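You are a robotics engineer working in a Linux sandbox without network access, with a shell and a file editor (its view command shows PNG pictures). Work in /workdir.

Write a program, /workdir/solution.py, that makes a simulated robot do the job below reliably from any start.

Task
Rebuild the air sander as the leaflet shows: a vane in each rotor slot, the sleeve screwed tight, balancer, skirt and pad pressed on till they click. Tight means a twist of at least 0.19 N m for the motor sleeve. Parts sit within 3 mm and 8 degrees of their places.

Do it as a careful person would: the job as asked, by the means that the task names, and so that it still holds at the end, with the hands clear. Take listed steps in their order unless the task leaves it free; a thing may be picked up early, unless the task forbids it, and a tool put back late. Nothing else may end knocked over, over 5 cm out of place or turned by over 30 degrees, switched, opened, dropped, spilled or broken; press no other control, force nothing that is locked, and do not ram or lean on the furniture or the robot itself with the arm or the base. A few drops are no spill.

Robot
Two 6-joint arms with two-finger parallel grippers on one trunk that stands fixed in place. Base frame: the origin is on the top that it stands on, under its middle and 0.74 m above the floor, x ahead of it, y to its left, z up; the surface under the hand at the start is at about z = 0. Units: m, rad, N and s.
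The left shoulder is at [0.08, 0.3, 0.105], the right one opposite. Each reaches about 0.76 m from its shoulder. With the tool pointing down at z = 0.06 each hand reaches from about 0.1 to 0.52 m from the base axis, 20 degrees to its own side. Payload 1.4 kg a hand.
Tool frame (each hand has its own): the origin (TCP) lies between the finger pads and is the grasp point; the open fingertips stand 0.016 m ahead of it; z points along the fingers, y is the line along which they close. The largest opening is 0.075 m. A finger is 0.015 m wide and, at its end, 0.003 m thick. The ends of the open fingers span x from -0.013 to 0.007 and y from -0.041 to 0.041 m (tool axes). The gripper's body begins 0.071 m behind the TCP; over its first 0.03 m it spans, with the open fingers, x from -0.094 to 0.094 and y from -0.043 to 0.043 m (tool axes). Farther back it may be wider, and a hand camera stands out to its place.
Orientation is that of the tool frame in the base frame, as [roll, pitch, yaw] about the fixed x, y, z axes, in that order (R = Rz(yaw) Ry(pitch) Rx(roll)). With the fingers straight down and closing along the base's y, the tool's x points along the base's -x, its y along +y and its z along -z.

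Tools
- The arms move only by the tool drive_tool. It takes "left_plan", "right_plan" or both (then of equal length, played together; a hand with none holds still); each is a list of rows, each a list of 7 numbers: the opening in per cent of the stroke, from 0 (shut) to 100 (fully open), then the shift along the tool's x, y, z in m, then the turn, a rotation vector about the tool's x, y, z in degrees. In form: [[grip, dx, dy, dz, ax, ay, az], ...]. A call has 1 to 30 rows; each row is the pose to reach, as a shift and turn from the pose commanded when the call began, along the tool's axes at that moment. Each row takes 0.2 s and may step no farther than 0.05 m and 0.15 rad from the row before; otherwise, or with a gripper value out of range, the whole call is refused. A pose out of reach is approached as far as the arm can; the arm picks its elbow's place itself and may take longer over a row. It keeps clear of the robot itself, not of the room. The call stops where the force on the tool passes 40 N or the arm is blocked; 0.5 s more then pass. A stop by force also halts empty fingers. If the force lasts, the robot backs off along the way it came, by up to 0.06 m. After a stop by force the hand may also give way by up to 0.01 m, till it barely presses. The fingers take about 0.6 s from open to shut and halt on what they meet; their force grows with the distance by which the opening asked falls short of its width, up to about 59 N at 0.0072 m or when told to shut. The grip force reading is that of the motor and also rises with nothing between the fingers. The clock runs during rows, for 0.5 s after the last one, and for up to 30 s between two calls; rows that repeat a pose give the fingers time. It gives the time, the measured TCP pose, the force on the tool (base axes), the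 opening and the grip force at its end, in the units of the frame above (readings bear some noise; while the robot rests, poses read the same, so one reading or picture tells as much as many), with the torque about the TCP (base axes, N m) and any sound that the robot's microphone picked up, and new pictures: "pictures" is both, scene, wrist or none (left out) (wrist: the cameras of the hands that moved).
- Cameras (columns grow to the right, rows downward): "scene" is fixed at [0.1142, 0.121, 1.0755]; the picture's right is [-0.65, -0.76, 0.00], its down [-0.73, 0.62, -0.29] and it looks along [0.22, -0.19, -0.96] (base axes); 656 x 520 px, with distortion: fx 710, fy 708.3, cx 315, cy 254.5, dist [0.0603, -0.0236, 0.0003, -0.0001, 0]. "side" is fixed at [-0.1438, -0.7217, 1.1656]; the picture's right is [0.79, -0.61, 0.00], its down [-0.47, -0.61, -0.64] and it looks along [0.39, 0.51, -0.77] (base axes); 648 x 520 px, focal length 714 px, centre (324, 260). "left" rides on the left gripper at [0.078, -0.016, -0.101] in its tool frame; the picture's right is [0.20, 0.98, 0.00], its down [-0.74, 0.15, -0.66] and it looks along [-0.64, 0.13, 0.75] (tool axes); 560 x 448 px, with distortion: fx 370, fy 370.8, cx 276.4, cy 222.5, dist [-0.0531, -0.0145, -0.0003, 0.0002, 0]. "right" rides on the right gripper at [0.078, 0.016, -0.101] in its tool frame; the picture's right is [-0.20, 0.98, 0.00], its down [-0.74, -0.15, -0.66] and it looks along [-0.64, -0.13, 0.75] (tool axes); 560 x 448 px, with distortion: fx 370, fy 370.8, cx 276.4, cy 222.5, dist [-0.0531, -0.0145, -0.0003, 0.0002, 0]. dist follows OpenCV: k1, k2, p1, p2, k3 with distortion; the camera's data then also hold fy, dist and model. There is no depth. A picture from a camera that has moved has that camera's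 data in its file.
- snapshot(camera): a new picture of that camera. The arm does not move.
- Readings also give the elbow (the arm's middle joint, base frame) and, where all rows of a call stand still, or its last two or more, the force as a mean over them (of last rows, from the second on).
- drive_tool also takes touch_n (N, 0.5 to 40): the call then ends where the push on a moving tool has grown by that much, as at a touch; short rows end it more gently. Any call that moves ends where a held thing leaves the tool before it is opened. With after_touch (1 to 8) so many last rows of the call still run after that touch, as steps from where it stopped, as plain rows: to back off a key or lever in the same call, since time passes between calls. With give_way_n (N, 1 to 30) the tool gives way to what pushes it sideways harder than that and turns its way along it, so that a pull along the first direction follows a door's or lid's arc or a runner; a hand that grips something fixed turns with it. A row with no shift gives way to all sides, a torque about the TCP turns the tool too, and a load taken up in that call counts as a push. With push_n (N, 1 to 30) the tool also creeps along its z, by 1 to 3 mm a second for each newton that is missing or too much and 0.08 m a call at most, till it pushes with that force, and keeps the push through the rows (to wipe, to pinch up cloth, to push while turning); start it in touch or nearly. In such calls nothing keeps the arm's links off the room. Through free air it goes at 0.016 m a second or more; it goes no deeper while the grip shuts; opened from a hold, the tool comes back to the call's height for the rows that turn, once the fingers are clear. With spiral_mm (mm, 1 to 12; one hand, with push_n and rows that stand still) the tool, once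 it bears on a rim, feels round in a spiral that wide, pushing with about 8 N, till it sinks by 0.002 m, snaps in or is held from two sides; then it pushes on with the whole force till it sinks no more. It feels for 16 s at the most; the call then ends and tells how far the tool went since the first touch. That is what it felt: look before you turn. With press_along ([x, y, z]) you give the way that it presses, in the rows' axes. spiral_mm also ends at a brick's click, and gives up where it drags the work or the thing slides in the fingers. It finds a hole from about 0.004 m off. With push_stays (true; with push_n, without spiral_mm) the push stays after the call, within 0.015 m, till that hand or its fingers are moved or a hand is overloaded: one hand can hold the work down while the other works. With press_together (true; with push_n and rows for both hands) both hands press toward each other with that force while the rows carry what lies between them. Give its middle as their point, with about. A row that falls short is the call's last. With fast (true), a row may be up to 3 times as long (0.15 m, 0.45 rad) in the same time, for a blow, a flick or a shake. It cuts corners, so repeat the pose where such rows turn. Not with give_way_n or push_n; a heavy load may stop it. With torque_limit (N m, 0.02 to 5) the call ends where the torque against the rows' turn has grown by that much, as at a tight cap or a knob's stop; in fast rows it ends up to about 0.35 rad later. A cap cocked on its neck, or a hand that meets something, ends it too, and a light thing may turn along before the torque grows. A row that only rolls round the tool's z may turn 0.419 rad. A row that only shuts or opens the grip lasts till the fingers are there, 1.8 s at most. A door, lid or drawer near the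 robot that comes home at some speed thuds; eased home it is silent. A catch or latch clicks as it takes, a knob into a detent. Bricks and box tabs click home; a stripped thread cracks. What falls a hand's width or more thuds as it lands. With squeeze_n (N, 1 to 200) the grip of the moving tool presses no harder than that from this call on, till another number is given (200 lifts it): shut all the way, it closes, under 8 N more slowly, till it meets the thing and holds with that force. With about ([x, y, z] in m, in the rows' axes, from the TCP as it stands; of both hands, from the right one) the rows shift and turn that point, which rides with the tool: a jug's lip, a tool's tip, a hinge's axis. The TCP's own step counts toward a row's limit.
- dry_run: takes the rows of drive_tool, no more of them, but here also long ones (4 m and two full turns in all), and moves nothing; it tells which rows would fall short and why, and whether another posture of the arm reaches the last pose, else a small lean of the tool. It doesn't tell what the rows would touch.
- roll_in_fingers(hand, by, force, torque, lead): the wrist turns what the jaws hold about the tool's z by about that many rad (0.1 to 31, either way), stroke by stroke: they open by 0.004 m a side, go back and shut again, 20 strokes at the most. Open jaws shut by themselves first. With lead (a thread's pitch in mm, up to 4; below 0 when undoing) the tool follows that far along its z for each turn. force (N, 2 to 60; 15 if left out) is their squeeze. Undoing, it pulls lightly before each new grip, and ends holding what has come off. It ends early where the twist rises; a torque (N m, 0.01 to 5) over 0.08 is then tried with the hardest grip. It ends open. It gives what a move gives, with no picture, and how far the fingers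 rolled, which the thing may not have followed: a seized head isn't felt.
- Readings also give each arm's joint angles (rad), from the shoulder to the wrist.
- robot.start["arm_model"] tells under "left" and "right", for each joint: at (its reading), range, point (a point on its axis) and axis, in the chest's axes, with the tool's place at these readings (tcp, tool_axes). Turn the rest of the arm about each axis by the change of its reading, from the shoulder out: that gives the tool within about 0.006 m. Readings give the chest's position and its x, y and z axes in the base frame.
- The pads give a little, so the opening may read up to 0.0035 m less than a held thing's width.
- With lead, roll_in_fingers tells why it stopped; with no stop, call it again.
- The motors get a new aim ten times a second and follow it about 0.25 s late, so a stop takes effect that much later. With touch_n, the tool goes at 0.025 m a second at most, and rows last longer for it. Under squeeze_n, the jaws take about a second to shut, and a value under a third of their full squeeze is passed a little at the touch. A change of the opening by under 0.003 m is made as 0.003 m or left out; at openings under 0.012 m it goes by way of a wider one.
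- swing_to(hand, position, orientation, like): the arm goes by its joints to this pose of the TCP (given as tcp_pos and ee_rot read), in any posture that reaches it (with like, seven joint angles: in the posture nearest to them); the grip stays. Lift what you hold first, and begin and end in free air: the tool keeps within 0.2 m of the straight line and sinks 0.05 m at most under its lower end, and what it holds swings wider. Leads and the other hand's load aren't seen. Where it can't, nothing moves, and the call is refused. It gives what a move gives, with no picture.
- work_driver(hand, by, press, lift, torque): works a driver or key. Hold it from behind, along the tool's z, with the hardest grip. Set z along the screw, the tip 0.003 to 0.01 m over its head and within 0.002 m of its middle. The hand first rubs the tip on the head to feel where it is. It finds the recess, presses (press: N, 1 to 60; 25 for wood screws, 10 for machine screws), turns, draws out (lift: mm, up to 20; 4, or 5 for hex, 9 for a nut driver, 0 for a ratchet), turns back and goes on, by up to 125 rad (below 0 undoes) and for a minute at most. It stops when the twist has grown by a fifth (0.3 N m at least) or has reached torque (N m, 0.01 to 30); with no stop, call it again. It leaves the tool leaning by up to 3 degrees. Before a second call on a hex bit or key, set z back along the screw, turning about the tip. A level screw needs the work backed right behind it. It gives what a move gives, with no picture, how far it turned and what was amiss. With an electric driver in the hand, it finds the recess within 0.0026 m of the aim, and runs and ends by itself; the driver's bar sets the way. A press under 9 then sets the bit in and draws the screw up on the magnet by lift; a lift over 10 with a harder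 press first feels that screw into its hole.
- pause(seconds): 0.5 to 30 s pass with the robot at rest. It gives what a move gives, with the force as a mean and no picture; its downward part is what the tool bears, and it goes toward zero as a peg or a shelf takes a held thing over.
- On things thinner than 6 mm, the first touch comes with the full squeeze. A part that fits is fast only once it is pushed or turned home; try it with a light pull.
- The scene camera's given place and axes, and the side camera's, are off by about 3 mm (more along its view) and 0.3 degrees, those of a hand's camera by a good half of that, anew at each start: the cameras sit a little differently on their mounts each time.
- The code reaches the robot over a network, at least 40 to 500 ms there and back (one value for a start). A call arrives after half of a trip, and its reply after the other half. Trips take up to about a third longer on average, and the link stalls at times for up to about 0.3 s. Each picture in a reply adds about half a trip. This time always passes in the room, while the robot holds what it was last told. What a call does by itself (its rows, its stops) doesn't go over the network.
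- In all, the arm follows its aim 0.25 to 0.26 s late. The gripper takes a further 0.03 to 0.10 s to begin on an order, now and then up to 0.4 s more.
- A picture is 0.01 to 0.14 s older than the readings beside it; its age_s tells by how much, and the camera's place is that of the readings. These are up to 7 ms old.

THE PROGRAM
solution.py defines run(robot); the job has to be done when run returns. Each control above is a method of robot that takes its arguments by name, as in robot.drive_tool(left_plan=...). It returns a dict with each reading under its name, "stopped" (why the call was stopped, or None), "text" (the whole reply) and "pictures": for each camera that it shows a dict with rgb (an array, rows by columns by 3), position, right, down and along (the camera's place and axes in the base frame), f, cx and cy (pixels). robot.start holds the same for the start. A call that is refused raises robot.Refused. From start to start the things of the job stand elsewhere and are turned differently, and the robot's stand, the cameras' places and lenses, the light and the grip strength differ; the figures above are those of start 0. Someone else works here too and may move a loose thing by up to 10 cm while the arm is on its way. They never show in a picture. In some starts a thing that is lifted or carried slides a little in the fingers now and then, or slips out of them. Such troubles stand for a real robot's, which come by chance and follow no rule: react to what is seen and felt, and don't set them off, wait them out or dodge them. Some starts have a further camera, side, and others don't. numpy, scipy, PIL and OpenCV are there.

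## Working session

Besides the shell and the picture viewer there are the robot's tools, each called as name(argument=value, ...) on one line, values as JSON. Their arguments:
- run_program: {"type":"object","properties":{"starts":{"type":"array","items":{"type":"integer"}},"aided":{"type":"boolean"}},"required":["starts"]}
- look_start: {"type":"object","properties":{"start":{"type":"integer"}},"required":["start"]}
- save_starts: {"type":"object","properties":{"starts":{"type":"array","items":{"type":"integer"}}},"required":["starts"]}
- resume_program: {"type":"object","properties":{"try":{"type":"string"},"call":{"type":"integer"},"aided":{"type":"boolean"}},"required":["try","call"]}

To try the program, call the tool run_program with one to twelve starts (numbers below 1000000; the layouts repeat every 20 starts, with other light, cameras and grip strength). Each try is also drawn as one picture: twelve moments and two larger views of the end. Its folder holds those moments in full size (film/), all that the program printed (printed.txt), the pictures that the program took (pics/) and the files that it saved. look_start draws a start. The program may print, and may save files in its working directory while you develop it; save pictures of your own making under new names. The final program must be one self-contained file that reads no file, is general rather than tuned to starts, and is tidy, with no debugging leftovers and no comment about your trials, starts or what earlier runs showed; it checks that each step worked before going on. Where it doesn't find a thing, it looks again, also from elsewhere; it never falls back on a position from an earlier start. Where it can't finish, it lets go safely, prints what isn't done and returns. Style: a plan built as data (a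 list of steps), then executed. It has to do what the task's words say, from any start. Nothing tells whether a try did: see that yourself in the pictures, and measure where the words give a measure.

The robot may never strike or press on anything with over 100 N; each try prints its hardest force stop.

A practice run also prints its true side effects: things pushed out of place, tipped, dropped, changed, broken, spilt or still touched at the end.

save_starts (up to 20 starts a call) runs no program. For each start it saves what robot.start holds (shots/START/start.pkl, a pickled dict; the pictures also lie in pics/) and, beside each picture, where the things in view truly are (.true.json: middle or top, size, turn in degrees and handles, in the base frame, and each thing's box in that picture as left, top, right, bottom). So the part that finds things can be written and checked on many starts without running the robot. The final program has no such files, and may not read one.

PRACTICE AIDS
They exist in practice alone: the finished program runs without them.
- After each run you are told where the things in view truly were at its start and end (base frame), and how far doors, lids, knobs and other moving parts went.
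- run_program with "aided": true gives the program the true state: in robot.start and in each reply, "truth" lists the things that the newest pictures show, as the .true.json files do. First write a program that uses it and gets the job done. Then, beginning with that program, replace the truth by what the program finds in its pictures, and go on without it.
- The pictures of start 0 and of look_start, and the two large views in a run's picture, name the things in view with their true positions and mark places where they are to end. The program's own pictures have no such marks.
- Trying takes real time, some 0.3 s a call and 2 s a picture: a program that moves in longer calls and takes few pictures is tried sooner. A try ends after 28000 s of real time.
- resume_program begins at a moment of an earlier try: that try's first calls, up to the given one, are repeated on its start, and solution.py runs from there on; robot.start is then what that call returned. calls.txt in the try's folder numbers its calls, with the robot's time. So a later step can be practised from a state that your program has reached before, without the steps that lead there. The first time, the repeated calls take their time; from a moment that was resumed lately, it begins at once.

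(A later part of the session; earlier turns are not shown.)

```bash
cd /workdir; cat src/i_build.py
```

```text
# ---------------------------------------------------------------- building

# action: what is done. base: the part that guides this one. The rest in mm: the level at which the part is let go, how far
# over it the part enters its fit and clears all below it, and how closely it is lined up along its own x and y.
Step = namedtuple("Step", "action kind base level entry clear play")

# The level of the sleeve when it is screwed home, its thread's pitch, and the twist (N m) that it is given: well over
# the 0.19 asked for, since the joint's friction blurs the reading.
SLEEVE_HOME, THREAD_PITCH, TIGHT = 70.5 * MM, 1.5 * MM, 0.32

# How high a part waits over its fit, where a vane is let go over its seat, and the offsets tried if a part does not go in.
HOVER = 3.5 * MM
OVER_SLOT = shift(x=0.4 * MM, z=13 * MM)
PECKS = np.array([(0, 0), (0.5, 0), (0, 0.4), (0, -0.4), (-0.6, 0), (0.5, 0.7), (0.5, -0.7)]) * MM


def in_slot(rotor, slot):
    """The pose of a vane that sits in a slot."""
    return pose(rot([0, 0, yaw(rotor) + slot * SLOT_PITCH]), apply(rotor, [0, 0, 0.03])) @ shift(x=0.0112, z=-0.02)


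class Builder(Handler):
    """Carries out the steps of the plan."""

    def __init__(self, robot):
        super().__init__(robot)
        self.slots = {}

    def holder(self, part):
        return next((arm for arm in self.arms if arm.load is part), None)

    def both(self, arm):
        """Pictures from this hand and from the other."""
        return [self.look(arm), self.look(self.other(arm))]

    def seats(self, step):
        """The poses in which the step's part may be let go."""
        base = self.part(step.base).T if step.base else np.eye(4)
        if step.kind == "vane":
            return [in_slot(base, slot) @ OVER_SLOT @ turn(z=flip) for slot in self.empty_slots() for flip in (0, np.pi)]
        x, y, _ = apply(base, [PIN * (step.base == "balancer"), 0, (step.level + step.entry) * MM - base[2, 3]])
        return [shift(x, y, step.level * MM) @ turn(z=angle) for angle in ([-np.pi / 2] if step.kind == "balancer" else SPINS)]

    def watch_base(self, step, goal, views):
        """The goal, corrected by where the pictures show the guiding part."""
        if step.base:
            try:
                self.refresh(self.part(step.base), views, 0.3 * MM, [0.005, 0.005, 0.04 if step.kind == "vane" else 0.02])
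            except Lost:
                return goal
            self.turn_vanes_along()
        return min(self.seats(step), key=lambda seat: np.abs(seat - goal).sum())

    def align(self, arm, step, goal, offset, play):
        """Looks and nudges until the foot of the load is at an offset from the goal. Returns the goal as last seen."""
        spin = {"vane": 0.03, "balancer": 0.035}.get(step.kind, 0.3)
        spread = spread_of([*play, max(1.4 * MM, 2 * play[0])], [0.03, 0.03, spin], goal[:3, :3])
        for looks_left in range(7, -1, -1):
            views = self.both(arm)
            self.measure(arm, views)
            goal = self.watch_base(step, goal, views)
            aim = goal @ offset
            off = twist_to(aim, arm.pose() @ arm.hold, aim[:3, 3])
            dbg.say("align", np.r_[off[:3] @ goal[:3, :3], off[3:]] * 1e3)  #D
            lined_up = off @ np.linalg.solve(spread, off) < 2.0
            if lined_up or not looks_left or not arm.settle(aim @ inv(arm.hold), aim[:3, 3], spread * 0.6, 1):
                return goal

    def lower(self, arm, step, goal):
        """Lowers the load into its fit. Tells whether it went in."""
        self.sink(arm, goal)
        dbg.say("sunk", self.height(arm, goal) * 1e3, (arm.aim - arm.q) * 1e3)  #D
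        if step.entry > 12 and self.height(arm, goal) < (step.entry - 1) * MM:
            arm.follow(arm.line(shift(z=-self.height(arm, goal) - 3 * MM) @ arm.pose(), 0.004), free=False)
            self.sink(arm, goal)
            dbg.say("sunk more", self.height(arm, goal) * 1e3, (arm.aim - arm.q) * 1e3)  #D
        self.measure(arm, self.both(arm))
        dbg.say("seen", twist_to(arm.pose() @ arm.hold, goal, goal[:3, 3]) * 1e3)  #D
        if step.action == "press":
            return self.push_home(arm, step, goal)
        return self.height(arm, goal) < min(0.55 * step.entry, 4) * MM

    def push_home(self, arm, step, goal):
        """Presses on the load harder and harder until it clicks."""
        home = arm.posture(shift(z=-self.height(arm, goal)) @ arm.pose(), arm.q)[0]
        for force in range(4, 29, 4):
            if arm.load.clicked or (force > 12 and self.height(arm, goal) > (step.entry - 3) * MM):
                break
            lead = arm.push(goal[:3, 3], -UP * force)
            arm.send([home + lead + arm.lead(lead)] * 2, 0.6)
            dbg.say("press", force, self.height(arm, goal) * 1e3, dbg.last[arm.hand + "_ft_force"])  #D
        arm.send([home + arm.lag.mean(0)] * 2, 0.6)
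        return arm.load.clicked

    def insert(self, arm, step, goals):
        """Takes the load to its seat and lets it go there."""
        above, play = (step.clear + 10) * MM, np.array(step.play) * MM
        goal = self.best_goal(arm, goals, above)
        if goal is None:
            self.put_aside(arm)
            raise Failed(f"the {step.kind} had to be taken anew")
        outward = np.copysign(1, goal[:2, 0] @ goal[:2, 3])
        waiting = shift(outward * 8 * MM * (step.kind == "vane"), 0, above)
        postures = [arm.posture(goal @ offset @ inv(arm.hold))[0] for offset in (waiting, np.eye(4))]
        self.travel(arm, postures[0])
        self.aim_camera(self.other(arm), goal[:3, 3] + UP * above / 2, 0.2, 0.5, postures)
        dbg.mark(self, step.kind + " above")  #D
        goal = self.align(arm, step, goal, waiting, np.full(2, (1.2 if step.clear > step.entry + 5 else 4) * MM))
        for peck in PECKS:
            hover = shift(*peck * outward, step.entry * MM + HOVER)
            arm.slide(goal @ hover @ inv(arm.hold), 0.006)
            goal = self.align(arm, step, goal, hover, play)
            if self.lower(arm, step, goal):
                self.release(arm)
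                return goal
            dbg.say("BLOCKED", step.kind)  #D
        raise Failed(f"the {step.kind} would not go in")

    def sits(self, part, step):
        """Whether a part, as last seen, is where the step puts it."""
        off = np.abs(part.T[:3, 3] - self.seats(step)[0][:3, 3])
        dbg.say("sits?", part.kind, off * 1e3, tilt(part.T) / DEG, part.clicked)  #D
        if step.action == "press":
            return part.clicked and off.max() < 3 * MM
        return off[:2].max() < 2 * MM and off[2] < (2.5 if part.kind == "sleeve" else 1.3) * MM and tilt(part.T) < 3 * DEG

    def place(self, step):
        """Puts a part on the sander, pressing it home where the step says so, and checks how it sits."""
        part = self.part(step.kind)
        if not self.holder(part):
            if part.T is None:
                self.find_again(part)
            part.seated = self.sits(part, step)
            if part.seated:
                return
            part.clicked = False
            self.fetch(part, self.seats(step), (step.clear + 10) * MM)
        arm = self.holder(part)
        goal = self.insert(arm, step, self.seats(step))
        part.T = pose(rot([0, 0, yaw(part.T)]), goal[:3, 3])
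        self.refresh(part, self.both(arm), np.array([1, 1, 2]) * MM, [0.025, 0.025, 0.05])
        part.seated = self.sits(part, step)
        if not part.seated:
            raise Failed(f"the {part.kind} does not sit right")

    press = place

    # The vanes.

    def turn_vanes_along(self):
        """Notes that the fitted vanes have followed the rotor."""
        for slot, vane in self.slots.items():
            vane.T = in_slot(self.part("rotor").T, slot)

    def spin_rotor(self, angle):
        """Turns the rotor in its seat by the shaft."""
        rotor = self.part("rotor")
        rest = rotor.T
        move = self.plan(rotor, rest, [rest @ turn(z=angle)], 0)
        if not move or not self.approach(rotor, move):
            raise Failed("the rotor cannot be turned")
        arm = move.arm
        self.take(rotor, move)
        turns = np.linspace(0, angle, int(abs(angle) / 0.1) + 2)[1:]
        poses = np.array([moved(arm.pose(), np.r_[0, 0, 0, 0, 0, a], rest[:3, 3]) for a in turns])
        arm.follow(arm.posture(poses, arm.q)[0], free=False)
        self.release(arm)
        rotor.T = pose(rot([0, 0, yaw(rotor.T)]), rest[:3, 3])
        self.turn_vanes_along()
        self.refresh(rotor, [self.look(arm)], 0.4 * MM, [0.01, 0.01, 0.1])
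        self.turn_vanes_along()

    def in_rotor(self, vane, slots, views):
        """Tells whether the pictures show the vane in one of these slots, and notes it as seated if it is all the way down."""
        others, fits = self.obstacles(vane), []
        for slot, z in itertools.product(slots, (0, 0.006, 0.012)):
            seat = in_slot(self.part("rotor").T, slot)
            prior = spread_of(np.array([1, 0.3, 2.5]) * MM, [0.02, 0.05, 0.02], seat[:3, :3])
            fits.append((vane.find(views, shift(z=z) @ seat, prior, others, 2), slot, seat))
        fit, slot, seat = max(fits, key=lambda entry: entry[0].score)
        dbg.say("vane sits?", slot, [(round(f.score, 2), round((f.T[2, 3] - seat[2, 3]) * 1e3, 1)) for f, *_ in fits])  #D
        if fit.quality < 0.25:
            return False
        vane.T = fit.T
        if fit.T[2, 3] - seat[2, 3] < 2.5 * MM:
            vane.seated, self.slots[slot] = True, vane
        return True

    def empty_slots(self):
        return [slot for slot in range(SLOTS) if slot not in self.slots]

    def find_vane(self, vane):
        """Looks for a lost vane: in the rotor if it was last seen there, else on the table."""
        if vane.last is not None and np.hypot(*vane.last[:2, 3]) < 0.04:
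            views = [view for arm in self.arms for view in self.look_at(arm, UP * 0.11, 0.2, 0.85)]
            self.refresh(self.part("rotor"), views, 0.4 * MM, [0.01, 0.01, 0.1])
            self.turn_vanes_along()
            if not self.in_rotor(vane, self.empty_slots(), views):
                self.track_vane(vane, views)
        self.find_again(vane)

    def turn_end_up(self, vane, goals, above):
        """Names that end of a fallen vane its top with which it can go to one of the goals. Tells whether there is one."""
        for T in [vane.T] + [vane.upturned(vane.T)] * int(tilt(vane.T) > LYING):
            if self.plan(vane, T, goals, above):
                vane.T = T
                return True
        return False

    def stand_up(self, vane):
        """Stands a fallen vane on the block."""
        stands = [shift(*BLOCK.middle[:2] + [x, y], BLOCK.cloud[:, 2].max()) @ turn(z=angle)
                  for x, y in itertools.product((-0.014, 0.014), repeat=2) for angle in SPINS]
        stands = [T for T in stands if self.plan(vane, T, [T], 0.02)]
        if not self.holder(vane):
            self.turn_end_up(vane, stands, 0.02)
            self.fetch(vane, stands, 0.02)
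        arm = self.holder(vane)
        goal = self.best_goal(arm, stands, 0.02)
        if goal is None:
            raise Failed("a vane cannot be stood up")
        self.lay_down(arm, goal)

    def fetch_vane(self, vane, step):
        """Picks a vane up by its faces, first turning an empty slot toward the arm if none is at hand."""
        above = (step.clear + 10) * MM
        if self.holder(vane) or (tilt(vane.T) > TILTED and not self.turn_end_up(vane, self.seats(step), above)):
            self.stand_up(vane)
        arm = min(self.arms, key=lambda arm: np.linalg.norm(arm.foot - vane.middle()))
        for _ in range(3):
            turns = [wrap(np.pi + arm.heading(np.zeros(3)) - np.arctan2(seat[1, 3], seat[0, 3])) for seat in self.seats(step)]
            goals = [seat for seat, angle in zip(self.seats(step), turns) if abs(angle) < 1.25]
            angle = min(turns, key=abs)
            if abs(angle) < 0.3 or (goals and self.plan(vane, vane.T, goals, above)):
                break
            self.spin_rotor(np.clip(angle + np.sign(angle) * 0.6 * (len(self.slots) < SLOTS - 1), -2, 2))
        self.fetch(vane, goals or self.seats(step), above)

    def drop_in(self, step):
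        """Puts one more vane into the rotor."""
        loose = [part for part in self.parts if part.kind == "vane" and not part.seated]
        vane = min(loose, key=lambda part: -2 if self.holder(part) else -1 if part.T is None else np.linalg.norm(part.T[:2, 3]))
        if vane.T is None:
            self.find_vane(vane)
        if vane.seated:
            return
        if not self.holder(vane) or self.holder(vane).grip.width > 3:
            self.fetch_vane(vane, step)
        arm = self.holder(vane)
        goal = self.insert(arm, step, self.seats(step))
        views = self.both(arm)
        self.watch_base(step, goal, views)
        slot = min(self.empty_slots(), key=lambda slot: np.linalg.norm((in_slot(self.part("rotor").T, slot) - goal)[:2, 3]))
        if not self.in_rotor(vane, [slot], views):
            raise Lost(vane, "in its slot")
        if not vane.seated:
            raise Failed("a vane stands proud of its slot")

    # The sleeve.

    def screw(self, step):
        """Turns the sleeve down stroke by stroke, with a grip so light that it slips once the sleeve is well tight."""
        sleeve = self.part(step.kind)

        def ring(arm, first, last):
            angles = np.linspace(first, last, int(abs(last - first) / 0.12) + 2) + arm.heading(np.zeros(3))
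            return np.array([shift(z=sleeve.T[2, 3] - 4 * MM) @ grasp(GRIPS[sleeve.kind], angle, 12 * DEG) for angle in angles])

        choices = [(strain(arm, ring(arm, -sweep, sweep)).max() - 9 * sweep, arm, sweep)
                   for arm in self.arms for sweep in (1.6, 1.3, 1.0, 0.7)]
        cost, arm, sweep = min(choices, key=lambda choice: choice[0])
        if not np.isfinite(cost):
            raise Failed("the sleeve cannot be reached")
        self.park(self.other(arm))
        arm.set_opening(STROKE, 200)
        self.travel(arm, arm.posture(ring(arm, 0, 0)[0] @ shift(z=-BACK_OFF))[0])
        self.look(arm)
        arm.slide(ring(arm, 0, 0)[0])
        angle, squeeze = 0.0, 8
        for _ in range(int(45 / sweep / 2) + 4):
            arm.follow(arm.posture(ring(arm, angle, sweep))[0])
            idle = abs(arm.aim - arm.q)[5]
            self.refresh(sleeve, [self.look(arm)], np.array([0.3, 0.3, 1]) * MM, [0.01, 0.01, 0.05])
            low = sleeve.T[2, 3] < SLEEVE_HOME + 1.5 * MM
            arm.set_opening(0.0, squeeze)
            arm.send([arm.aim], 0.6)
            start, twist = arm.pose(), 0.0
            for turns in np.split(np.linspace(0, -2 * sweep, 29)[1:], 2):
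                poses = np.array([shift(z=a * THREAD_PITCH / (2 * np.pi)) @ turn(z=a) @ start for a in turns])
                arm.follow(arm.posture(poses)[0], free=False)
                angle, twist = sweep + turns[-1], (abs(arm.aim - arm.q)[5] - idle) * STIFFNESS[5]
                dbg.say("stroke", squeeze, sleeve.T[2, 3] * 1e3, tilt(sleeve.T) / DEG, "idle", idle * 1e3, "twist", twist, dbg.last[arm.hand + "_torque"], arm.gap * 1e3, dbg.last[arm.hand + "_grip_force"])  #D
                if twist > TIGHT:
                    break
            arm.set_opening(STROKE, 200)
            if twist > TIGHT and low:
                arm.follow(arm.posture(ring(arm, angle, 0))[0])
                arm.slide(arm.pose() @ shift(z=-BACK_OFF))
                self.refresh(sleeve, [self.look(arm)], np.array([0.3, 0.3, 1]) * MM, [0.01, 0.01, 0.05])
                return
            if low and twist > 0.1:
                squeeze = min(squeeze + 8, 32)
        raise Failed("the sleeve did not come tight")

    # When something has gone wrong.

    def recover(self, failure, afresh):
        """Brings both hands into free air and forgets what can no longer be trusted. Afresh, they put down what they hold."""
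        for arm in self.arms:
            part = arm.load
            if part and part.seated:
                self.release(arm)
            elif part and not (self.grips(arm) and self.still_held(arm)):
                part.T, arm.load, arm.weight = arm.pose() @ arm.hold, None, 0.0
                part.lose()
            elif part and part.clicked:
                self.release(arm)
            if not arm.load:
                arm.set_opening(max(arm.opening, min(arm.gap + 0.01, STROKE)), 200)
            if self.room_for(arm, arm.q, self.obstacles(), 0.015) < 0.015:
                self.back_away(arm)
        if isinstance(failure, Lost) and not failure.part.seated and not self.holder(failure.part):
            failure.part.lose()
        for part in self.parts if afresh else ():
            part.shunned += [] if part.tried is None else [part.tried]
            part.tried = None
            if self.holder(part):
                self.put_aside(self.holder(part))

    def back_away(self, arm):
        """Lifts the hand straight up, or as nearly so as the arm can."""
        try:
            path = arm.line(shift(z=max(0.04, self.way_out(arm))) @ arm.pose())
        except Failed:
            path = [self.raised(arm, arm.q, arm.pose()[2, 3] + 0.01 * k) for k in range(1, 5)]
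        arm.follow(path, free=False)

    def still_held(self, arm):
        """Whether a vane, too thin to tell by the jaws' gap, is still to be seen between them."""
        try:
            if arm.load.kind == "vane":
                self.measure(arm, [self.look(arm)], loose=True)
        except Lost:
            return False
        return True

    def attempt(self, work, *arguments, tries=6):
        """Does a piece of work, with fresh tries after failures. Returns the last failure, or None."""
        failure = None
        for count in range(tries):
            try:
                if failure:
                    self.recover(failure, afresh=count % 2 == 0)
                work(*arguments)
                return None
            except Exception as new_failure:
                failure = new_failure
                dbg.say("FAILED" if isinstance(failure, Failed) else "CRASH " + __import__("traceback").format_exc(), failure); dbg.mark(self, "failed")  #D
        return failure

    def set_up(self):
        for arm in self.arms:
            self.find_mount(arm, self.robot.start["pictures"][arm.hand])
        self.find_station()
        self.find_parts()

    def clear_hands(self):
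        """Lays down what the hands still hold and parks them."""
        for arm in self.arms:
            if arm.load:
                self.put_aside(arm)
        for arm in self.arms:
            self.park(arm)
```

```bash
cd /workdir; cat src/g_find.py src/d_chain.py
```

```text
# ---------------------------------------------------------------- finding things

# Tool poses from which a hand's camera sees its half of the table: the bearing, radius and height from the arm's base,
# the lean and the swerve.
SURVEY = [(-0.6, 0.28, 0.18, 0.09, 0.0), (-0.6, 0.28, 0.22, 0.26, 0.5),
          (-1.2, 0.22, 0.18, 0.09, 0.5), (-1.2, 0.22, 0.14, 0.26, 1.0),
          (-0.3, 0.17, 0.14, 0.09, 1.5), (0.0, 0.22, 0.18, 0.26, 1.0), (0.0, 0.28, 0.22, 0.44, 0.0)]

# The least and the most of a part's picture that is blue, golden and dark.
COLOURS = {"rear plate": ((0, 0.3, 0), (0.1, 1, 0.6)), "rotor": ((0, 0, 0), (0.15, 0.25, 0.9)),
           "cylinder": ((0, 0, 0), (0.1, 0.25, 0.7)), "front plate": ((0.35, 0, 0), (1, 0.1, 0.7)),
           "sleeve": ((0, 0, 0.3), (0.2, 0.2, 1)), "balancer": ((0, 0, 0), (0.1, 0.2, 0.5)),
           "skirt": ((0, 0, 0), (0.1, 0.25, 0.4)), "pad": ((0, 0.22, 0), (0.1, 1, 0.85))}

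# The turns about the vertical in which a part is looked for: standing, and where it can fall over, lying.
TURNS = {"rotor": np.arange(3) * SLOT_PITCH / 3, "balancer": np.arange(8) * np.pi / 4}
FALLS = {"rotor": np.arange(12) * np.pi / 6}
END_FOR_END = shift(z=0.04) @ turn(x=np.pi)
ANY_WAY_ROUND = Rotation.create_group("I").as_matrix() @ rot([0.4, 0.3, 0.2])

# From which tilt a part counts as tilted and as lying, and the least share of its edges that shows in a dim picture.
TILTED, LYING, FAINT = 0.15, 1.0, 0.22


def spots(view, bodies, feet):
    """The clusters of edge pixels on the table that neither the station nor the bodies explain."""
    rows, columns = view.rgb.shape[:2]
    grid = np.dstack(np.meshgrid(np.arange(1.5, columns, 4), np.arange(1.5, rows, 4)))
    places = view.on_level(grid.reshape(-1, 2), BOARD_TOP + MM)
    free = (np.abs(places[:, :2] - [-0.02, 0]) < [0.3, 0.58]).all(1) & (np.linalg.norm(places - view.eye, axis=1) < 0.55)
    free &= np.abs(places[:, None, :2] - np.array(feet)[:, :2]).max(2).min(1) > 0.075
    free[free] = ~hidden(places[free], view.eye, [(SANDER, np.eye(4))] + bodies + view.screens)
    free = cv2.erode(np.kron(free.reshape(grid.shape[:2]), np.ones((4, 4), np.uint8))[:rows, :columns], np.ones((9, 9)))
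    for a, b in (pair for slab in SLABS for pair in itertools.combinations(slab.cloud[:8], 2)):
        if (a != b).sum() == 1:
            line = np.linspace(a, b, 40)
            uv = view.project(line[(line - view.eye) @ view.T[:3, 2] > 0.08])
            cv2.polylines(free, [uv[view.inside(uv, -60)].round().astype(np.int32)], False, 0, 9)
    step = np.sqrt(sum(cv2.Sobel(view.smooth, -1, *d, scale=0.125) ** 2 for d in ((1, 0), (0, 1))).sum(2))
    edges = (step > 9) & (free > 0)
    disc = cv2.getStructuringElement(cv2.MORPH_ELLIPSE, (11, 11))
    count, labels = cv2.connectedComponents(cv2.dilate(edges.astype(np.uint8), disc))
    for label in range(1, count):
        uv = np.argwhere((labels == label) & edges)[:, ::-1].astype(np.int32)
        centre, sides, _ = cv2.minAreaRect(uv)
        sides = np.array(sides) * np.linalg.norm(view.on_level([centre], 0.02)[0] - view.eye) / view.f[0]
        if len(uv) > 40 and sides.min() > 0.011 and sides.max() > 0.02:
            yield uv, centre


def red_patches(view, bodies):
    """The middles of the red patches that the bodies do not explain."""
    red, green, blue = np.log(view.smooth + 4).transpose(2, 0, 1)
    _, _, stats, centres = cv2.connectedComponentsWithStats(((red - green > 0.6) & (green - blue < 0.4)).astype(np.uint8))
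    centres = centres[(stats[:, cv2.CC_STAT_AREA] > 30) & (stats[:, cv2.CC_STAT_AREA] < 6000)]
    return centres[~hidden(view.on_level(centres, 0.0), view.eye, bodies + view.screens)] if len(centres) else centres


def rests(part, line, leaning=True):
    """The ways in which a part may rest with its middle on a line, a point and a direction: poses and their covariances."""
    cloud, (start, direction) = part.cloud - [0, 0, part.height / 2], line

    def at(R, level, tilts):
        middle = start + direction * (level - (cloud @ R[2]).min() - start[2]) / direction[2]
        return pose(R, middle) @ shift(z=-part.height / 2), spread_of([8 * MM, 8 * MM, 1.5 * MM], [tilts, tilts, 0.25])

    here = part.middle(at(np.eye(3), BOARD_TOP / 2, 0)[0])
    beyond = BOARD.planes[:, :2] @ here[:2] + np.where(BOARD.planes[:, 2] == 0, BOARD.planes[:, 3], -9)
    outward, out = BOARD.planes[beyond.argmax(), :3], beyond.max()
    levels = [BOARD_TOP] * int(out < 0.015) + [0.0] * int(out > -0.005)
    levels += [slab.cloud[:, 2].max() for slab in SLABS[1:] if slab.distance(here[None] * [1, 1, 0] + UP * 0.016)[0] < 6 * MM]
    turns = [rot([0, 0, angle]) for angle in TURNS.get(part.kind, [0])]
    ways = [at(R, level, 0.01) for level in levels for R in turns]
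    if leaning and -0.012 < out < part.radius + 0.012:
        ways += [at(rot(np.cross(UP, outward) * angle) @ R, 0.0, 0.1) for angle in (0.28, 0.52) for R in turns]
    fallen = [rot([0, 0, angle]) @ rot([np.pi / 2, 0, 0]) for angle in FALLS.get(part.kind, [])]
    return ways + [at(R, level, 0.15) for level in levels for R in fallen]


def colour_match(part, view, T, others):
    """How well the colours in a part's outline suit the part, from 0 to 1."""
    uv = np.argwhere(view.silhouette(apply(T, part.cloud)))[:, ::-1]
    if len(uv) < 50:
        return 0.0
    uv = uv[::len(uv) // 150 + 1]
    uv = uv[~hidden(view.on_level(uv, part.middle(T)[2]), view.eye, others + view.screens)]
    if len(uv) < 15:
        return 0.0
    pixels = view.smooth[uv[:, 1], uv[:, 0]]
    (red, green, blue), dark = np.log(pixels + 4).T, pixels[:, 1] < 70
    shares = np.mean([blue - red > 0.3, (2 * green - red - blue > 0.16) & (red - blue > 0.2) & ~dark, dark], 1)
    least, most = COLOURS[part.kind]
    return max(1 - 4 * np.maximum(np.maximum(least - shares, shares - most), 0).sum(), 0)


class Finder(Cell):
    """Finds the station and the parts."""

    def find_station(self):
        """Places the arms in the station's frame, by a fixed camera."""
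        cameras = [name for name in ("scene", "side") if name in self.robot.start["pictures"]]
        for bearing, camera in itertools.product((0.15, 0.7, -0.3), cameras):
            for arm in self.arms:
                arm.swing(self.parking(arm, bearing))
            views = [View(reply["pictures"][camera]) for reply in (self.robot.start, self.call("snapshot", camera=camera))]
            prior = spread_of([0.035, 0.035, 0.003], [0.004, 0.004, 0.03])
            fits = [locate(views, STATION, shift(x, y), prior, np.array([x, y, 0]), tries=2)
                    for x in (0.27, 0.34, 0.41) for y in np.arange(-0.2, 0.21, 0.08)]
            fit = max(fits, key=lambda fit: fit.score)
            dbg.say("station", fit.quality, fit.T[:3, 3] * 1e3, yaw(fit.T))  #D
            if fit.quality > 0.38:
                for arm in self.arms:
                    arm.base = inv(pose(rot([0, 0, yaw(fit.T)]), fit.T[:3, 3] * [1, 1, 0]))
                return
        raise Failed("the sander is not to be seen")

    def look_at(self, arm, point, distance, elevation):
        """A list with a picture of a point, or an empty one where the arm cannot get a view."""
        try:
            self.aim_camera(arm, point, distance, elevation)
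        except Failed:
            return []
        return [self.look(arm)]

    def survey(self, arm, variant):
        """Pictures of the arm's half of the table."""
        views = self.look_at(arm, UP * 0.04, 0.27, 0.75)
        for bearing, radius, height, lean, swerve in SURVEY:
            bearing = (bearing + (0, 0.2, -0.2)[variant % 3]) * arm.side
            place = arm.foot * [1, 1, 0] + toward(bearing) * radius + UP * height
            q, margin = arm.posture(pose(tool_axes(bearing + swerve * arm.side, lean), place))
            corners = self.way(arm, q) if margin > -0.1 else None
            if corners:
                self.go(arm, corners)
                views.append(self.look(arm))
        self.park(arm)
        return views

    def find_leaflet(self, views):
        """Finds the leaflet's stand behind the board, which the arms have to keep clear of."""
        views = sorted(views, key=lambda view: len(view.outline(SHEET, shift(0.185), [(STATION, np.eye(4))])[0]))[-4:]
        prior = spread_of([0.004, 0.02, 0.001], [0.001, 0.001, 0.02])
        fits = [locate(views, SHEET, shift(0.185, y), prior, np.array([0.185, y, 0]), [(STATION, np.eye(4))], 2)
                for y in np.arange(-0.1, 0.11, 0.04)]
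        fit = max(fits, key=lambda fit: fit.score)
        dbg.say("leaflet", fit.quality, fit.T[:3, 3] * 1e3)  #D
        if fit.quality > 0.55 and fit.count > 100:
            self.room[1:] = [(LEAFLET, fit.T)]

    def possible(self, part, T):
        """Whether a part can rest at a pose: not sunk into the board, nor in another thing's place."""
        points = apply(T, part.cloud)
        sunk = (points[:, 2] < BOARD_TOP - 3.5 * MM) & (BOARD.distance(points * [1, 1, 0] + UP * BOARD_TOP / 2) < -5.9 * MM)
        return (not sunk.any() and clearance(part.solids, T, [([PLATE] + SANDER, np.eye(4))] + self.room[1:], 0) > -6 * MM
                and all(np.linalg.norm(part.middle(T) - p.middle()) > 0.7 * (part.radius + p.radius)
                        for p in self.parts if p.T is not None and p is not part))

    def missing(self):
        return [part for part in self.parts if part.T is None]

    def identify(self, views, least):
        """Looks for the missing parts among all that is unexplained in the pictures. A match has to score at least so much."""
        known, found = self.things() + self.carried(), []
        others = [(STATION, np.eye(4))] + known
        parts = [part for part in self.missing() if part.kind != "vane"]
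        feet = [arm.foot for arm in self.arms]
        for view in views if parts else ():
            for (uv, centre), part in itertools.product(spots(view, known + self.room[1:], feet), parts):
                for T, prior in rests(part, view.sight_line(centre)):
                    fit = locate([view], part.solids, T, prior, part.middle(T), others, tries=1)
                    explained = cv2.dilate(view.silhouette(apply(fit.T, part.cloud)), np.ones((7, 7)))[uv[:, 1], uv[:, 0]].mean()
                    score = fit.score * explained * min(fit.count / 80, 1)
                    if score > 0.22:
                        found.append((score * colour_match(part, view, fit.T, others), part, fit.T))
        confirmed = []
        for score, part, T in sorted(found, key=lambda entry: -entry[0]):
            if score > 0.22 and sum(part is entry[1] for entry in confirmed) < 12:
                fit = Fit(views, part.solids, T, spread_of([3 * MM, 3 * MM, MM], 0.04), part.middle(T), others)
                confirmed.append((np.sqrt(score * max(fit.score, 0)), part, fit.T))
                dbg.conf.append((score, fit.score, part, fit.T))  #D
        for score, part, T in sorted(confirmed, key=lambda entry: -entry[0]):
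            if part.T is None and score > least and self.possible(part, T):
                part.T = T
                dbg.say("found", part.kind, score, T[:3, 3] * 1e3, "tilt", tilt(T) / DEG)  #D

    def identify_vanes(self, views):
        """Looks for the missing vanes in the rack."""
        for T in RACK_PLACES:
            vane = next((part for part in self.missing() if part.kind == "vane"), None)
            if vane and self.possible(vane, T):
                fit = vane.find(views, T, spread_of(MM, 0.02), self.obstacles(), 1)
                if fit.quality > 0.25 and fit.count > 15:
                    vane.T = T

    def track_vane(self, vane, views):
        """Looks for a missing vane, any way round, behind each red patch on the table or on top of the rotor."""
        others, places = [(STATION, np.eye(4))] + self.things() + self.carried(), []
        known = [(p.solids, p.T) for p in self.parts if p.kind == "vane" and p.T is not None] + self.room[1:]
        for view in views:
            for pixel in red_patches(view, known):
                low, high = [view.on_level([pixel], z)[0] for z in (0.021, 0.118)]
                if np.hypot(*low[:2]) > 0.035 and abs(low[0]) < 0.25:
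                    places.append((np.linalg.norm(low - view.eye), view, low))
                if np.hypot(*high[:2]) < 0.022:
                    places.append((np.linalg.norm(high - view.eye), view, high))
        best, tried = 0.4, []
        for distance, view, place in sorted(places, key=lambda entry: entry[0]):
            if distance < 0.5 and all(np.linalg.norm(place - other) > 0.015 for other in tried):
                tried.append(place)
                showing = [other for other in views if other.inside(other.project(place), 10)]
                near = sorted(showing, key=lambda other: np.linalg.norm(other.eye - place))[:4]
                prior = spread_of(2 * MM, 0.22)
                prior[:3, :3] += np.outer(*[unit(place - view.eye) * 8 * MM] * 2)
                dbg.quiet = True  #D
                fits = [vane.find(near, pose(R, place) @ shift(z=-vane.height / 2), prior, others, 1) for R in ANY_WAY_ROUND]
                fits = [vane.find(near, T, spread_of(1.5 * MM, [0.015, 0.015, 0.1]), others)
                        for fit in sorted(fits, key=lambda fit: -fit.quality)[:8]
                        for T in (fit.T, levelled(fit.T, vane.middle(fit.T)))]
                dbg.quiet = False  #D
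                for fit in fits:
                    score = fit.quality * fit.count / (fit.count + 12) + 0.04 * (np.abs(fit.T[2, :3]).max() > 0.998)
                    dbg.conf.append((score, fit.score, vane, fit.T))  #D
                    if score > best and self.possible(vane, fit.T):
                        best, vane.T = score, fit.T if fit.T[2, 2] > 0 else vane.upturned(fit.T)
        dbg.say("tracked", len(tried), best, vane.T is not None and (vane.middle() * 1e3, np.arccos(np.abs(vane.T[2, :3])) / DEG))  #D

    def sweep(self, part, views, least):
        """Tries a missing part all over the table, in all pictures at once."""
        others = [(STATION, np.eye(4))] + self.things() + self.carried()
        steps = np.array([(x, y, 0, 0, 0, 0) for x in np.arange(-5.5, 6) for y in np.arange(-5.5, 6)]) * 3 * MM
        ways = [way for x in np.arange(-0.19, 0.2, 0.036) for y in np.arange(-0.54, 0.55, 0.036)
                for way in rests(part, (np.array([x, y, 0]), UP), False)]
        middles = np.array([part.middle(T) for T, _ in ways])
        votes, counts = np.zeros((len(ways), len(steps))), np.full((len(ways), 1), 50)
        for view in views:
            for i in np.flatnonzero(view.inside(view.project(middles), 15) & (np.linalg.norm(middles - view.eye, axis=1) < 0.5)):
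                probes = view.probes(part.solids, ways[i][0], middles[i], others)
                votes[i] += view.votes(probes, steps, 1.5)
                counts[i] += len(probes[0])
        guesses = ((shift(*steps[votes[i].argmax(), :3]) @ ways[i][0], ways[i][1]) for i in np.argsort(-(votes / counts).max(1)))
        best = least + 0.04
        for T, prior in itertools.islice((guess for guess in guesses if self.possible(part, guess[0])), 16):
            middle = part.middle(T)
            near = [view for view in views if view.inside(view.project(middle)) and np.linalg.norm(middle - view.eye) < 0.55]
            fit = locate(near, part.solids, T, prior * 0.4, middle, others, 2)
            colours = max([colour_match(part, view, fit.T, others) for view in near], default=0)
            score = fit.quality * fit.count / (fit.count + 60) * colours
            dbg.conf.append((score, fit.score, part, fit.T))  #D
            if score > best and self.possible(part, fit.T):
                best, part.T = score, fit.T
        dbg.say("swept", part.kind, best, part.T is not None and part.T[:3, 3] * 1e3)  #D

    def find_parts(self, variant=0, least=0.33):
        """Looks the whole table over for the missing parts."""
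        views = [view for arm in self.arms if not arm.load for view in self.survey(arm, variant)]
        if len(self.room) > 2:
            self.find_leaflet(views)
        self.identify_vanes(views)
        for _ in range(2):
            self.identify(views, least)
        for part in self.missing():
            if part.kind == "vane":
                self.track_vane(part, views)
            else:
                self.sweep(part, views, least)

    def sight(self, part, view):
        """Finds a resting part anew in a close picture, in whatever way it rests now."""
        old = part.last if part.T is None else part.T
        others, slim = self.obstacles(part) + self.carried(), part.kind == "vane"
        ways = [(old, spread_of((1.2 if slim else 4) * MM, [0.03, 0.03, 0.08]))]
        roaming = not slim and np.hypot(*old[:2, 3]) > 0.03
        if roaming:
            ends = [old] + [old @ END_FOR_END] * int(part.kind == "rotor" and tilt(old) > LYING)
            ways += [(T @ turn(z=angle), spread_of(4 * MM, [0.05, 0.05, 0.2], T[:3, :3]))
                     for T in ends for angle in TURNS.get(part.kind, [])]
            pixels = [centre for _, centre in spots(view, self.things(part) + self.room[1:], [arm.foot for arm in self.arms])]
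            ways += [way for pixel in pixels + [view.project(part.middle(old))] for way in rests(part, view.sight_line(pixel))]
        dbg.quiet = True  #D
        fits = [part.find([view], T, prior, others, 2) for T, prior in ways]
        dbg.quiet = False  #D
        scores = [fit.score * min(fit.count / (15 if slim else 60), 1) for fit in fits]
        if roaming:
            scores = [score * colour_match(part, view, fit.T, others) * (1 if self.possible(part, fit.T) else 0.6)
                      for score, fit in zip(scores, fits)]
        fit = fits[np.argmax(scores)]
        dbg.fitted(part, [view], fit, old, others); dbg.say("sight", part.kind, max(scores), np.argmax(scores), len(ways))  #D
        if max(scores) < (0.32 if roaming else 0.26):
            raise Lost(part, "where it was")
        part.T = part.like(fit.T, old)

    def look_closely(self, arm, part, place):
        """Looks for a missing part round a place."""
        views = self.look_at(arm, place, 0.27, 0.8)
        if part.kind == "vane":
            views += self.look_at(arm, place, 0.19, 0.55) + self.look_at(arm, place, 0.19, 1.1)
            self.identify_vanes(views)
            if part.T is None:
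                self.track_vane(part, views)
        elif views:
            with contextlib.suppress(Lost):
                self.sight(part, views[0])

    def find_again(self, part):
        """Looks for a part round its last place, then all over the table; there first, if it keeps getting lost."""
        if part.T is None and part.losses % 3 == 0:
            self.find_parts(1)
        if part.last is not None:
            place = part.middle(part.last)
            for arm in sorted(self.arms, key=lambda arm: np.linalg.norm(arm.foot - place)):
                if part.T is None and not arm.load and np.linalg.norm(arm.foot - place) < 0.6:
                    self.look_closely(arm, part, place)
        for variant, least in ((2, 0.33), (0, 0.29), (1, 0.25)):
            if part.T is None:
                self.find_parts(variant, least)
        if part.T is None:
            raise Failed(f"the {part.kind} is not to be found")
# ---------------------------------------------------------------- arms

# Which of the seven joint readings belong to joints that move.
JOINTS = [0, 1, 3, 4, 5, 6]


class Chain:
    """The kinematics of one arm as its motors read. Works on single postures and on stacks of them."""

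    def __init__(self, start, hand):
        model = start["arm_model"][hand]
        chest = pose(np.array(start["chest axes"]).T, start["chest position"])
        self.at, self.range = np.array(model["at"])[JOINTS], np.array(model["range"])[JOINTS]
        self.point = apply(chest, np.array(model["point"])[JOINTS])
        self.axis = np.array([unit(chest[:3, :3] @ model["axis"][j]) for j in JOINTS])
        u, _, v = np.linalg.svd(np.array(model["tool_axes"]).T)
        self.tool = chest @ pose(u @ v, model["tcp"])
        self.screws = np.zeros((6, 4, 4))
        for screw, axis, point in zip(self.screws, self.axis, self.point):
            screw[:3, :3], screw[:3, 3] = skew(axis), np.cross(point, axis)

    def links(self, q):
        """The tool's pose, and a point and the direction of each joint's axis."""
        angle = (np.asarray(q) - self.at)[..., None, None]
        steps = np.eye(4) + np.sin(angle) * self.screws + (1 - np.cos(angle)) * (self.screws @ self.screws)
        T, points, axes = np.eye(4), [], []
        for i in range(6):
            T = T @ steps[..., i, :, :]
            points.append(T[..., :3, :3] @ self.point[i] + T[..., :3, 3])
            axes.append(T[..., :3, :3] @ self.axis[i])
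        return T @ self.tool, np.stack(points, -2), np.stack(axes, -2)

    def forward(self, q):
        return self.links(q)[0]

    def jacobian(self, q, point=None):
        T, points, axes = self.links(q)
        point = T[..., None, :3, 3] if point is None else point
        return T, np.concatenate([np.cross(axes, point - points), axes], -1).swapaxes(-1, -2)

    def inverse(self, goal, q=None):
        """The joint angles for a tool pose, and how far they stay inside their ranges (negative: no such posture)."""
        if q is None:
            q = np.tile(self.at, goal.shape[:-2] + (1,))
            to, now = goal[..., :2, 3] - self.point[0, :2], self.tool[:2, 3] - self.point[0, :2]
            q[..., 0] += (np.arctan2(to[..., 1], to[..., 0]) - np.arctan2(now[1], now[0])) * self.axis[0, 2]
            twist = self.forward(q)[..., :3, :3].swapaxes(-1, -2) @ goal[..., :3, :3]
            spin = np.arctan2(twist[..., 1, 0] - twist[..., 0, 1], twist[..., 0, 0] + twist[..., 1, 1])
            q[..., 5] += spin * np.sign(self.axis[5] @ self.tool[:3, 2])
        q = q + np.zeros(goal.shape[:-2] + (6,))
        for _ in range(25):
            T, J = self.jacobian(q)
            askew = rotvec(goal[..., :3, :3] @ T[..., :3, :3].swapaxes(-1, -2))
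            error = np.concatenate([goal[..., :3, 3] - T[..., :3, 3], askew], -1)
            miss = np.abs(error).max(-1)
            if miss.max() < 1e-6:
                break
            Jt = J.swapaxes(-1, -2)
            step = np.linalg.solve(Jt @ J + 1e-5 * np.eye(6), Jt @ error[..., None])[..., 0]
            q = q + step / np.maximum(1, np.abs(step).max(-1, keepdims=True) / 0.4)
        middle = self.range.mean(1)
        q = middle + wrap(q - middle)
        return q, np.where(miss < 1e-4, self.margin(q), -9.0)

    def margin(self, q):
        return np.minimum(q - self.range[:, 0], self.range[:, 1] - q).min(-1)
```

```bash
cd /workdir; cat src/c_models.py; ls runs/031_start135; ls runs/031_start135/film; tail -15 runs/031_start135/calls.txt; ls runs/031_start135/pics | grep png | tail -20; ls runs/031_start127/pics | grep png | tail -50 | tr '\n' ' '; cat dev/mk dev/fin; ls dev
```

```text
# ---------------------------------------------------------------- the hand, the work station and the parts

# Each camera's pose in its tool frame, before find_mount corrects it.
MOUNT = {"left": pose(rot(np.radians([-34.35, -27.92, 74.68])), [0.0775, -0.0157, -0.1012]),
         "right": pose(rot(np.radians([-29.48, -36.2, 96.83])), [0.0775, 0.0157, -0.1013])}
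STROKE = 0.075


@functools.lru_cache(128)
def fingers(gap, grown=0.0):
    """The two fingers in the tool frame, for an opening in mm."""
    def section(side, z, back, inner, outer):
        return [(x, side * (gap / 2 + y), z) for x, y in ((8.4, inner), (8.4, outer), (back, inner), (back, inner + 1))]

    def lengthwise(a, b):
        return abs(a[2] - b[2]) > 5

    solids = []
    for side in (1, -1):
        tip, knee = section(side, 11.2, -4.4, -1.2, 1.65), section(side, -14.9, -26.9, -0.05, 6.25)
        waist, root = section(side, -43.4, -51.6, 1.2, 18.1), section(side, -70, -75, 2.4, 29)
        solids += [Block(tip + knee, 1.5, grown=grown, use=lambda a, b: lengthwise(a, b) or min(a[2], b[2]) > 0),
                   Block(knee + waist, 2.5, grown=grown, use=lengthwise), Block(waist + root, 8, grown=grown, use=unseen)]
    return solids


TIP, JAW_FRONT = 16.3 * MM, 8.2 * MM


@functools.lru_cache(128)
def jaws(gap, grown=0.0):
    """The room that the two fingers take up in the tool frame, for an opening in mm."""
    def section(side, z, back, outer):
        return [(x, side * (gap / 2 + y), z) for x, y in ((8.3, 0), (8.3, outer), (back, 0), (back, min(outer, 3)))]

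    solids = []
    for side in (1, -1):
        tip, knee, root = section(side, 16.3, -8, 3.3), section(side, -15, -27, 7), section(side, -70, -75, 29)
        solids += [Block(tip + knee, 4, grown=grown, use=unseen), Block(knee + root, 8, grown=grown, use=unseen)]
    return solids


PALM = [box(-60, 22, -72, 72, -110, -68, step=15, use=unseen), box(-94, 12, -72, 72, -110, -62, step=15, use=unseen)]
WRIST = [box(-88, 0, -44, 44, -215, -110, step=15, use=unseen), box(0, 104, -42, 42, -150, -104, step=15, use=unseen),
         box(70, 104, -42, 42, -110, -86, step=15, use=unseen)]

# The station in its own frame, whose origin is on the table under the sander's axis.
BOARD_TOP = 0.012
BOARD = box(-155, 165, -365, 355, 0, 12, step=7, creases=True, use=lambda a, b: min(a[2], b[2]) > 0)
PLATE = box(-65, 65, -90, 70, 14.4, 25.2)
BLOCK = box(10, 60, 130, 180, 12, 23.6, creases=True)
RACK = box(93.4, 117.5, 121.5, 318, 12, 18.4, step=6, creases=True)
SLABS = [BOARD, PLATE, BLOCK, RACK]
ALONG_HANDLE = pose(rot([np.pi / 2, 0, 0]), [0, 0, 0.0519])
SANDER = [
    Lathe([(0, 25, "-"), (31, 25, "-"), (31, 45, "-"), (30.5, 52), (29.8, 57), (29.1, 62),
           (26, 66, "-"), (22, 67.5, "-"), (0, 67.5, "-")]),
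    Lathe([(0, 67.5, "-"), (23.55, 67.9), (23.55, 79.4), (22.85, 80.1),
           (21.5, 80.1, "-"), (20.5, 79, "-"), (20.5, 74, "-"), (0, 74, "-")]),
    Lathe([(31, 25, "-"), (38, 25, "-"), (38, 48, "-"), (31, 48, "-")]),
    Lathe([(0, 20, "-"), (11.6, 20, "-"), (11.6, 40), (11.6, 66), (0, 66, "-")], ALONG_HANDLE),
    Lathe([(0, 66, "-"), (5.85, 66), (5.85, 94), (0, 94, "-")], ALONG_HANDLE),
    box(38, 70, -14, 14, 36, 49, use=unseen)]
STATION = SLABS + SANDER
RACK_PLACES = [pose(rot([0, 0, -np.pi / 2]), [0.105, 0.143 + 0.038 * k, BOARD_TOP]) for k in range(5)]
TABLE = [box(-900, 900, -1200, 1200, -50, 0, step=999, use=unseen)]
SHEET = [Block([(x + d, y, z) for x, z in ((0, 5), (160, 266)) for y in (-210, 210) for d in (0, 2)], 8)]
LEAFLET = [Block([(x, y, z) for x, z in ((-7, 0), (220, 0), (220, 272), (158, 272)) for y in (-216, 216)], 20, use=unseen)]

SLOTS = 5
SLOT_PITCH = 2 * np.pi / SLOTS


def sector(inner, outer, z0, z1, **options):
    """A slice of a disc with the given (radius, angle) corners inside and outside."""
    return Block([(r * np.cos(a), r * np.sin(a), z) for r, a in inner + outer for z in (z0, z1)], 1.5, True, **options)


def rotor_solids():
    def shows(a, b):
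        return a[2] == b[2] or abs(wrap(np.arctan2(a[1], a[0]), SLOT_PITCH)) < 0.2

    half = np.arcsin(1.95 / 14)
    arc = np.linspace(half, SLOT_PITCH - half, 5)
    lobes = [sector([(3.3, a + SLOT_PITCH / 2)], [(14, a + b) for b in arc], 10, 30, use=shows)
             for a in np.arange(SLOTS) * SLOT_PITCH]
    shaft = Lathe([(0, 0, "-"), (3.3, 0), (4.1, 0.8), (4.1, 10, "-"), (5, 10, "-"),
                   (5, 30), (5, 55.1, "c"), (4.1, 56), (0, 56, "-")])
    return lobes + [shaft]


def balancer_solids():
    def shows(a, b):
        return max(np.hypot(*a[:2]), np.hypot(*b[:2])) > 15 and (a[2] == b[2] or abs(a[1]) > 14.4)

    arc = np.linspace(-1.125, 1.125, 9)
    weight = sector([(9.5, np.pi + a) for a in (-0.77, 0.77)], [(16.15, np.pi + a) for a in arc], 0.6, 11.85, use=shows)
    return [Lathe([(5, 0, "-"), (10, 0), (10, 10.6, "c"), (8.6, 12), (0, 12, "-"), (0, 9, "-"), (5, 9, "-")]), weight,
            Lathe([(0, 12, "-"), (5, 12), (5, 19, "c"), (4, 20), (0, 20, "-")], shift(PIN))]


# The parts, each standing on its own origin. PIN is how far the balancer's pin lies off its axis.
PIN = 0.002
SHAPES = {
    "rear plate": [Lathe([(0, 0, "-"), (19.8, 0), (19.8, 14.7, "c"), (16.8, 14.7, "-"), (16.8, 17, "c"),
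                          (5.3, 17), (4.5, 16.2), (4.5, 6, "-"), (0, 6, "-")])],
    "rotor": rotor_solids(),
    "cylinder": [Lathe([(17.1, 0), (19.9, 0), (19.9, 21.8, "c"), (17.1, 21.8, "c")])],
    "vane": [box(-5, 5, -1.5, 1.5, 0, 20, step=1.0)],
    "front plate": [Lathe([(5.4, 0), (19.9, 0), (19.9, 10.6, "c"), (6.3, 10.7), (5.4, 9.8)])],
    "sleeve": [Lathe([(23.6, 0, "-"), (27.45, 0), (27.45, 48.3, "c"), (24.5, 48.3, "-"), (24.5, 54.8),
                      (11.8, 54.8, "c"), (11.8, 52, "-"), (23.6, 52, "-")])],
    "balancer": balancer_solids(),
    "skirt": [Lathe([(24.9, 0), (28.55, 0), (28.55, 17.5, "c"), (24.9, 17.5, "c")])],
    "pad": [Lathe([(5, 0, "-"), (17.8, 0), (17.8, 11.5, "-"), (25.15, 11.5), (25.15, 21.8, "c"),
                   (0, 21.8, "-"), (0, 8, "-"), (5, 8, "-")])]}


calls.txt
film
film.png
pics
printed.txt
solution.py
00_0s.png
01_34s.png
02_100s.png
03_147s.png
04_209s.png
05_293s.png
06_363s.png
07_507s.png
08_704s.png
09_867s.png
10_1018s.png
11_1184s.png
719 1163.6 s drive_tool
720 1165.5 s drive_tool
721 1166.6 s swing_to
722 1167.8 s drive_tool
723 1169.0 s drive_tool
724 1170.3 s drive_tool
725 1173.1 s drive_tool
726 1174.2 s swing_to
727 1175.4 s drive_tool
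728 1176.5 s drive_tool
729 1177.8 s drive_tool
730 1179.6 s drive_tool
731 1180.7 s swing_to
732 1182.1 s drive_tool
733 1184.0 s drive_tool
659_left.png
661_right.png
662_left.png
664_right.png
665_left.png
668_right.png
669_left.png
673_right.png
676_right.png
683_right.png
691_right.png
698_right.png
705_right.png
713_right.png
720_right.png
727_right.png
735_right.png
742_right.png
749_right.png
757_right.png
698_left.png 706_left.png 715_left.png 726_left.png 729_left.png 738_left.png 745_left.png 748_right.png 750_right.png 753_right.png 757_right.png 764_right.png 769_right.png 773_left.png 775_left.png 777_left.png 779_left.png 781_left.png 783_left.png 785_left.png 787_left.png 791_right.png 793_right.png 795_right.png 797_right.png 799_right.png 801_right.png 803_right.png 805_right.png 809_right.png 813_right.png 815_left.png 817_left.png 820_left.png 822_left.png 824_left.png 826_left.png 828_left.png 830_left.png 833_right.png 835_right.png 837_right.png 839_right.png 841_right.png 843_right.png 845_right.png 847_right.png 852_right.png 856_right.png 859_right.png #!/bin/bash
# mk script.py [run start call]
cd /workdir; cat src/[a-z]_*.py dev/dbg.py > solution.py
if [ -n "$2" ]; then python3 - "$@" >> solution.py <<'F'
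import sys,pickle,base64,glob
_,_,r,s,c=sys.argv; d=glob.glob(f'/workdir/runs/{int(r):03d}_start{s}*')[0]
st=pickle.load(open(d+'/more.pkl','rb'))['states'][int(c)]
print('RESUME=pickle.loads(base64.b64decode(%r))'%base64.b64encode(pickle.dumps(st)))
F
else echo "RESUME=None" >> solution.py; fi
cat dev/$1 >> solution.py; python3 -m py_compile solution.py
#!/bin/bash
cd /workdir; cat src/[a-z]_*.py | grep -v '#D$' | sed -e :a -e '/^\n*$/{$d;N;ba' -e '}' > solution.py; python3 -m py_compile solution.py; grep -c dbg solution.py; wc -l solution.py
a1.py
a2.py
a3.py
a4.py
a5.py
a6.py
a7.py
a8.py
a9.py
an.py
b1.py
b2.py
c19.pkl
cachev.py
cal.pkl
chk.py
d1.py
d10.py
d11.py
d12.py
d13.py
d14.py
d15.py
d16.py
d17.py
d18.py
d19.py
d2.py
d20.py
d3.py
d4.py
d5.py
d6.py
d7.py
d8.py
d9.py
dbg.py
det.py
dv.py
dw.py
e1.py
e2.py
e3.py
e4.py
e5.py
e6.py
ed.py
fc.py
fin
geo.py
kin.py
lg
mk
mont.py
o1.txt
o2.txt
o3.txt
o4.txt
off.py
ov.py
ovs.py
p1.py
p2.py
p3.py
p4.py
p5.py
p6.py
qs.py
rows20.pkl
rows26.pkl
rows29.pkl
rows38.pkl
steps.pkl
t.py
t2.py
t3.py
vis.py
vs.py
why.py
x1.py
x10.py
x11.py
x2.py
x3.py
x4.py
x5.py
x6.py
x7.py
x8.py
x9.py
xlib.py
y1.py
y2.py
```

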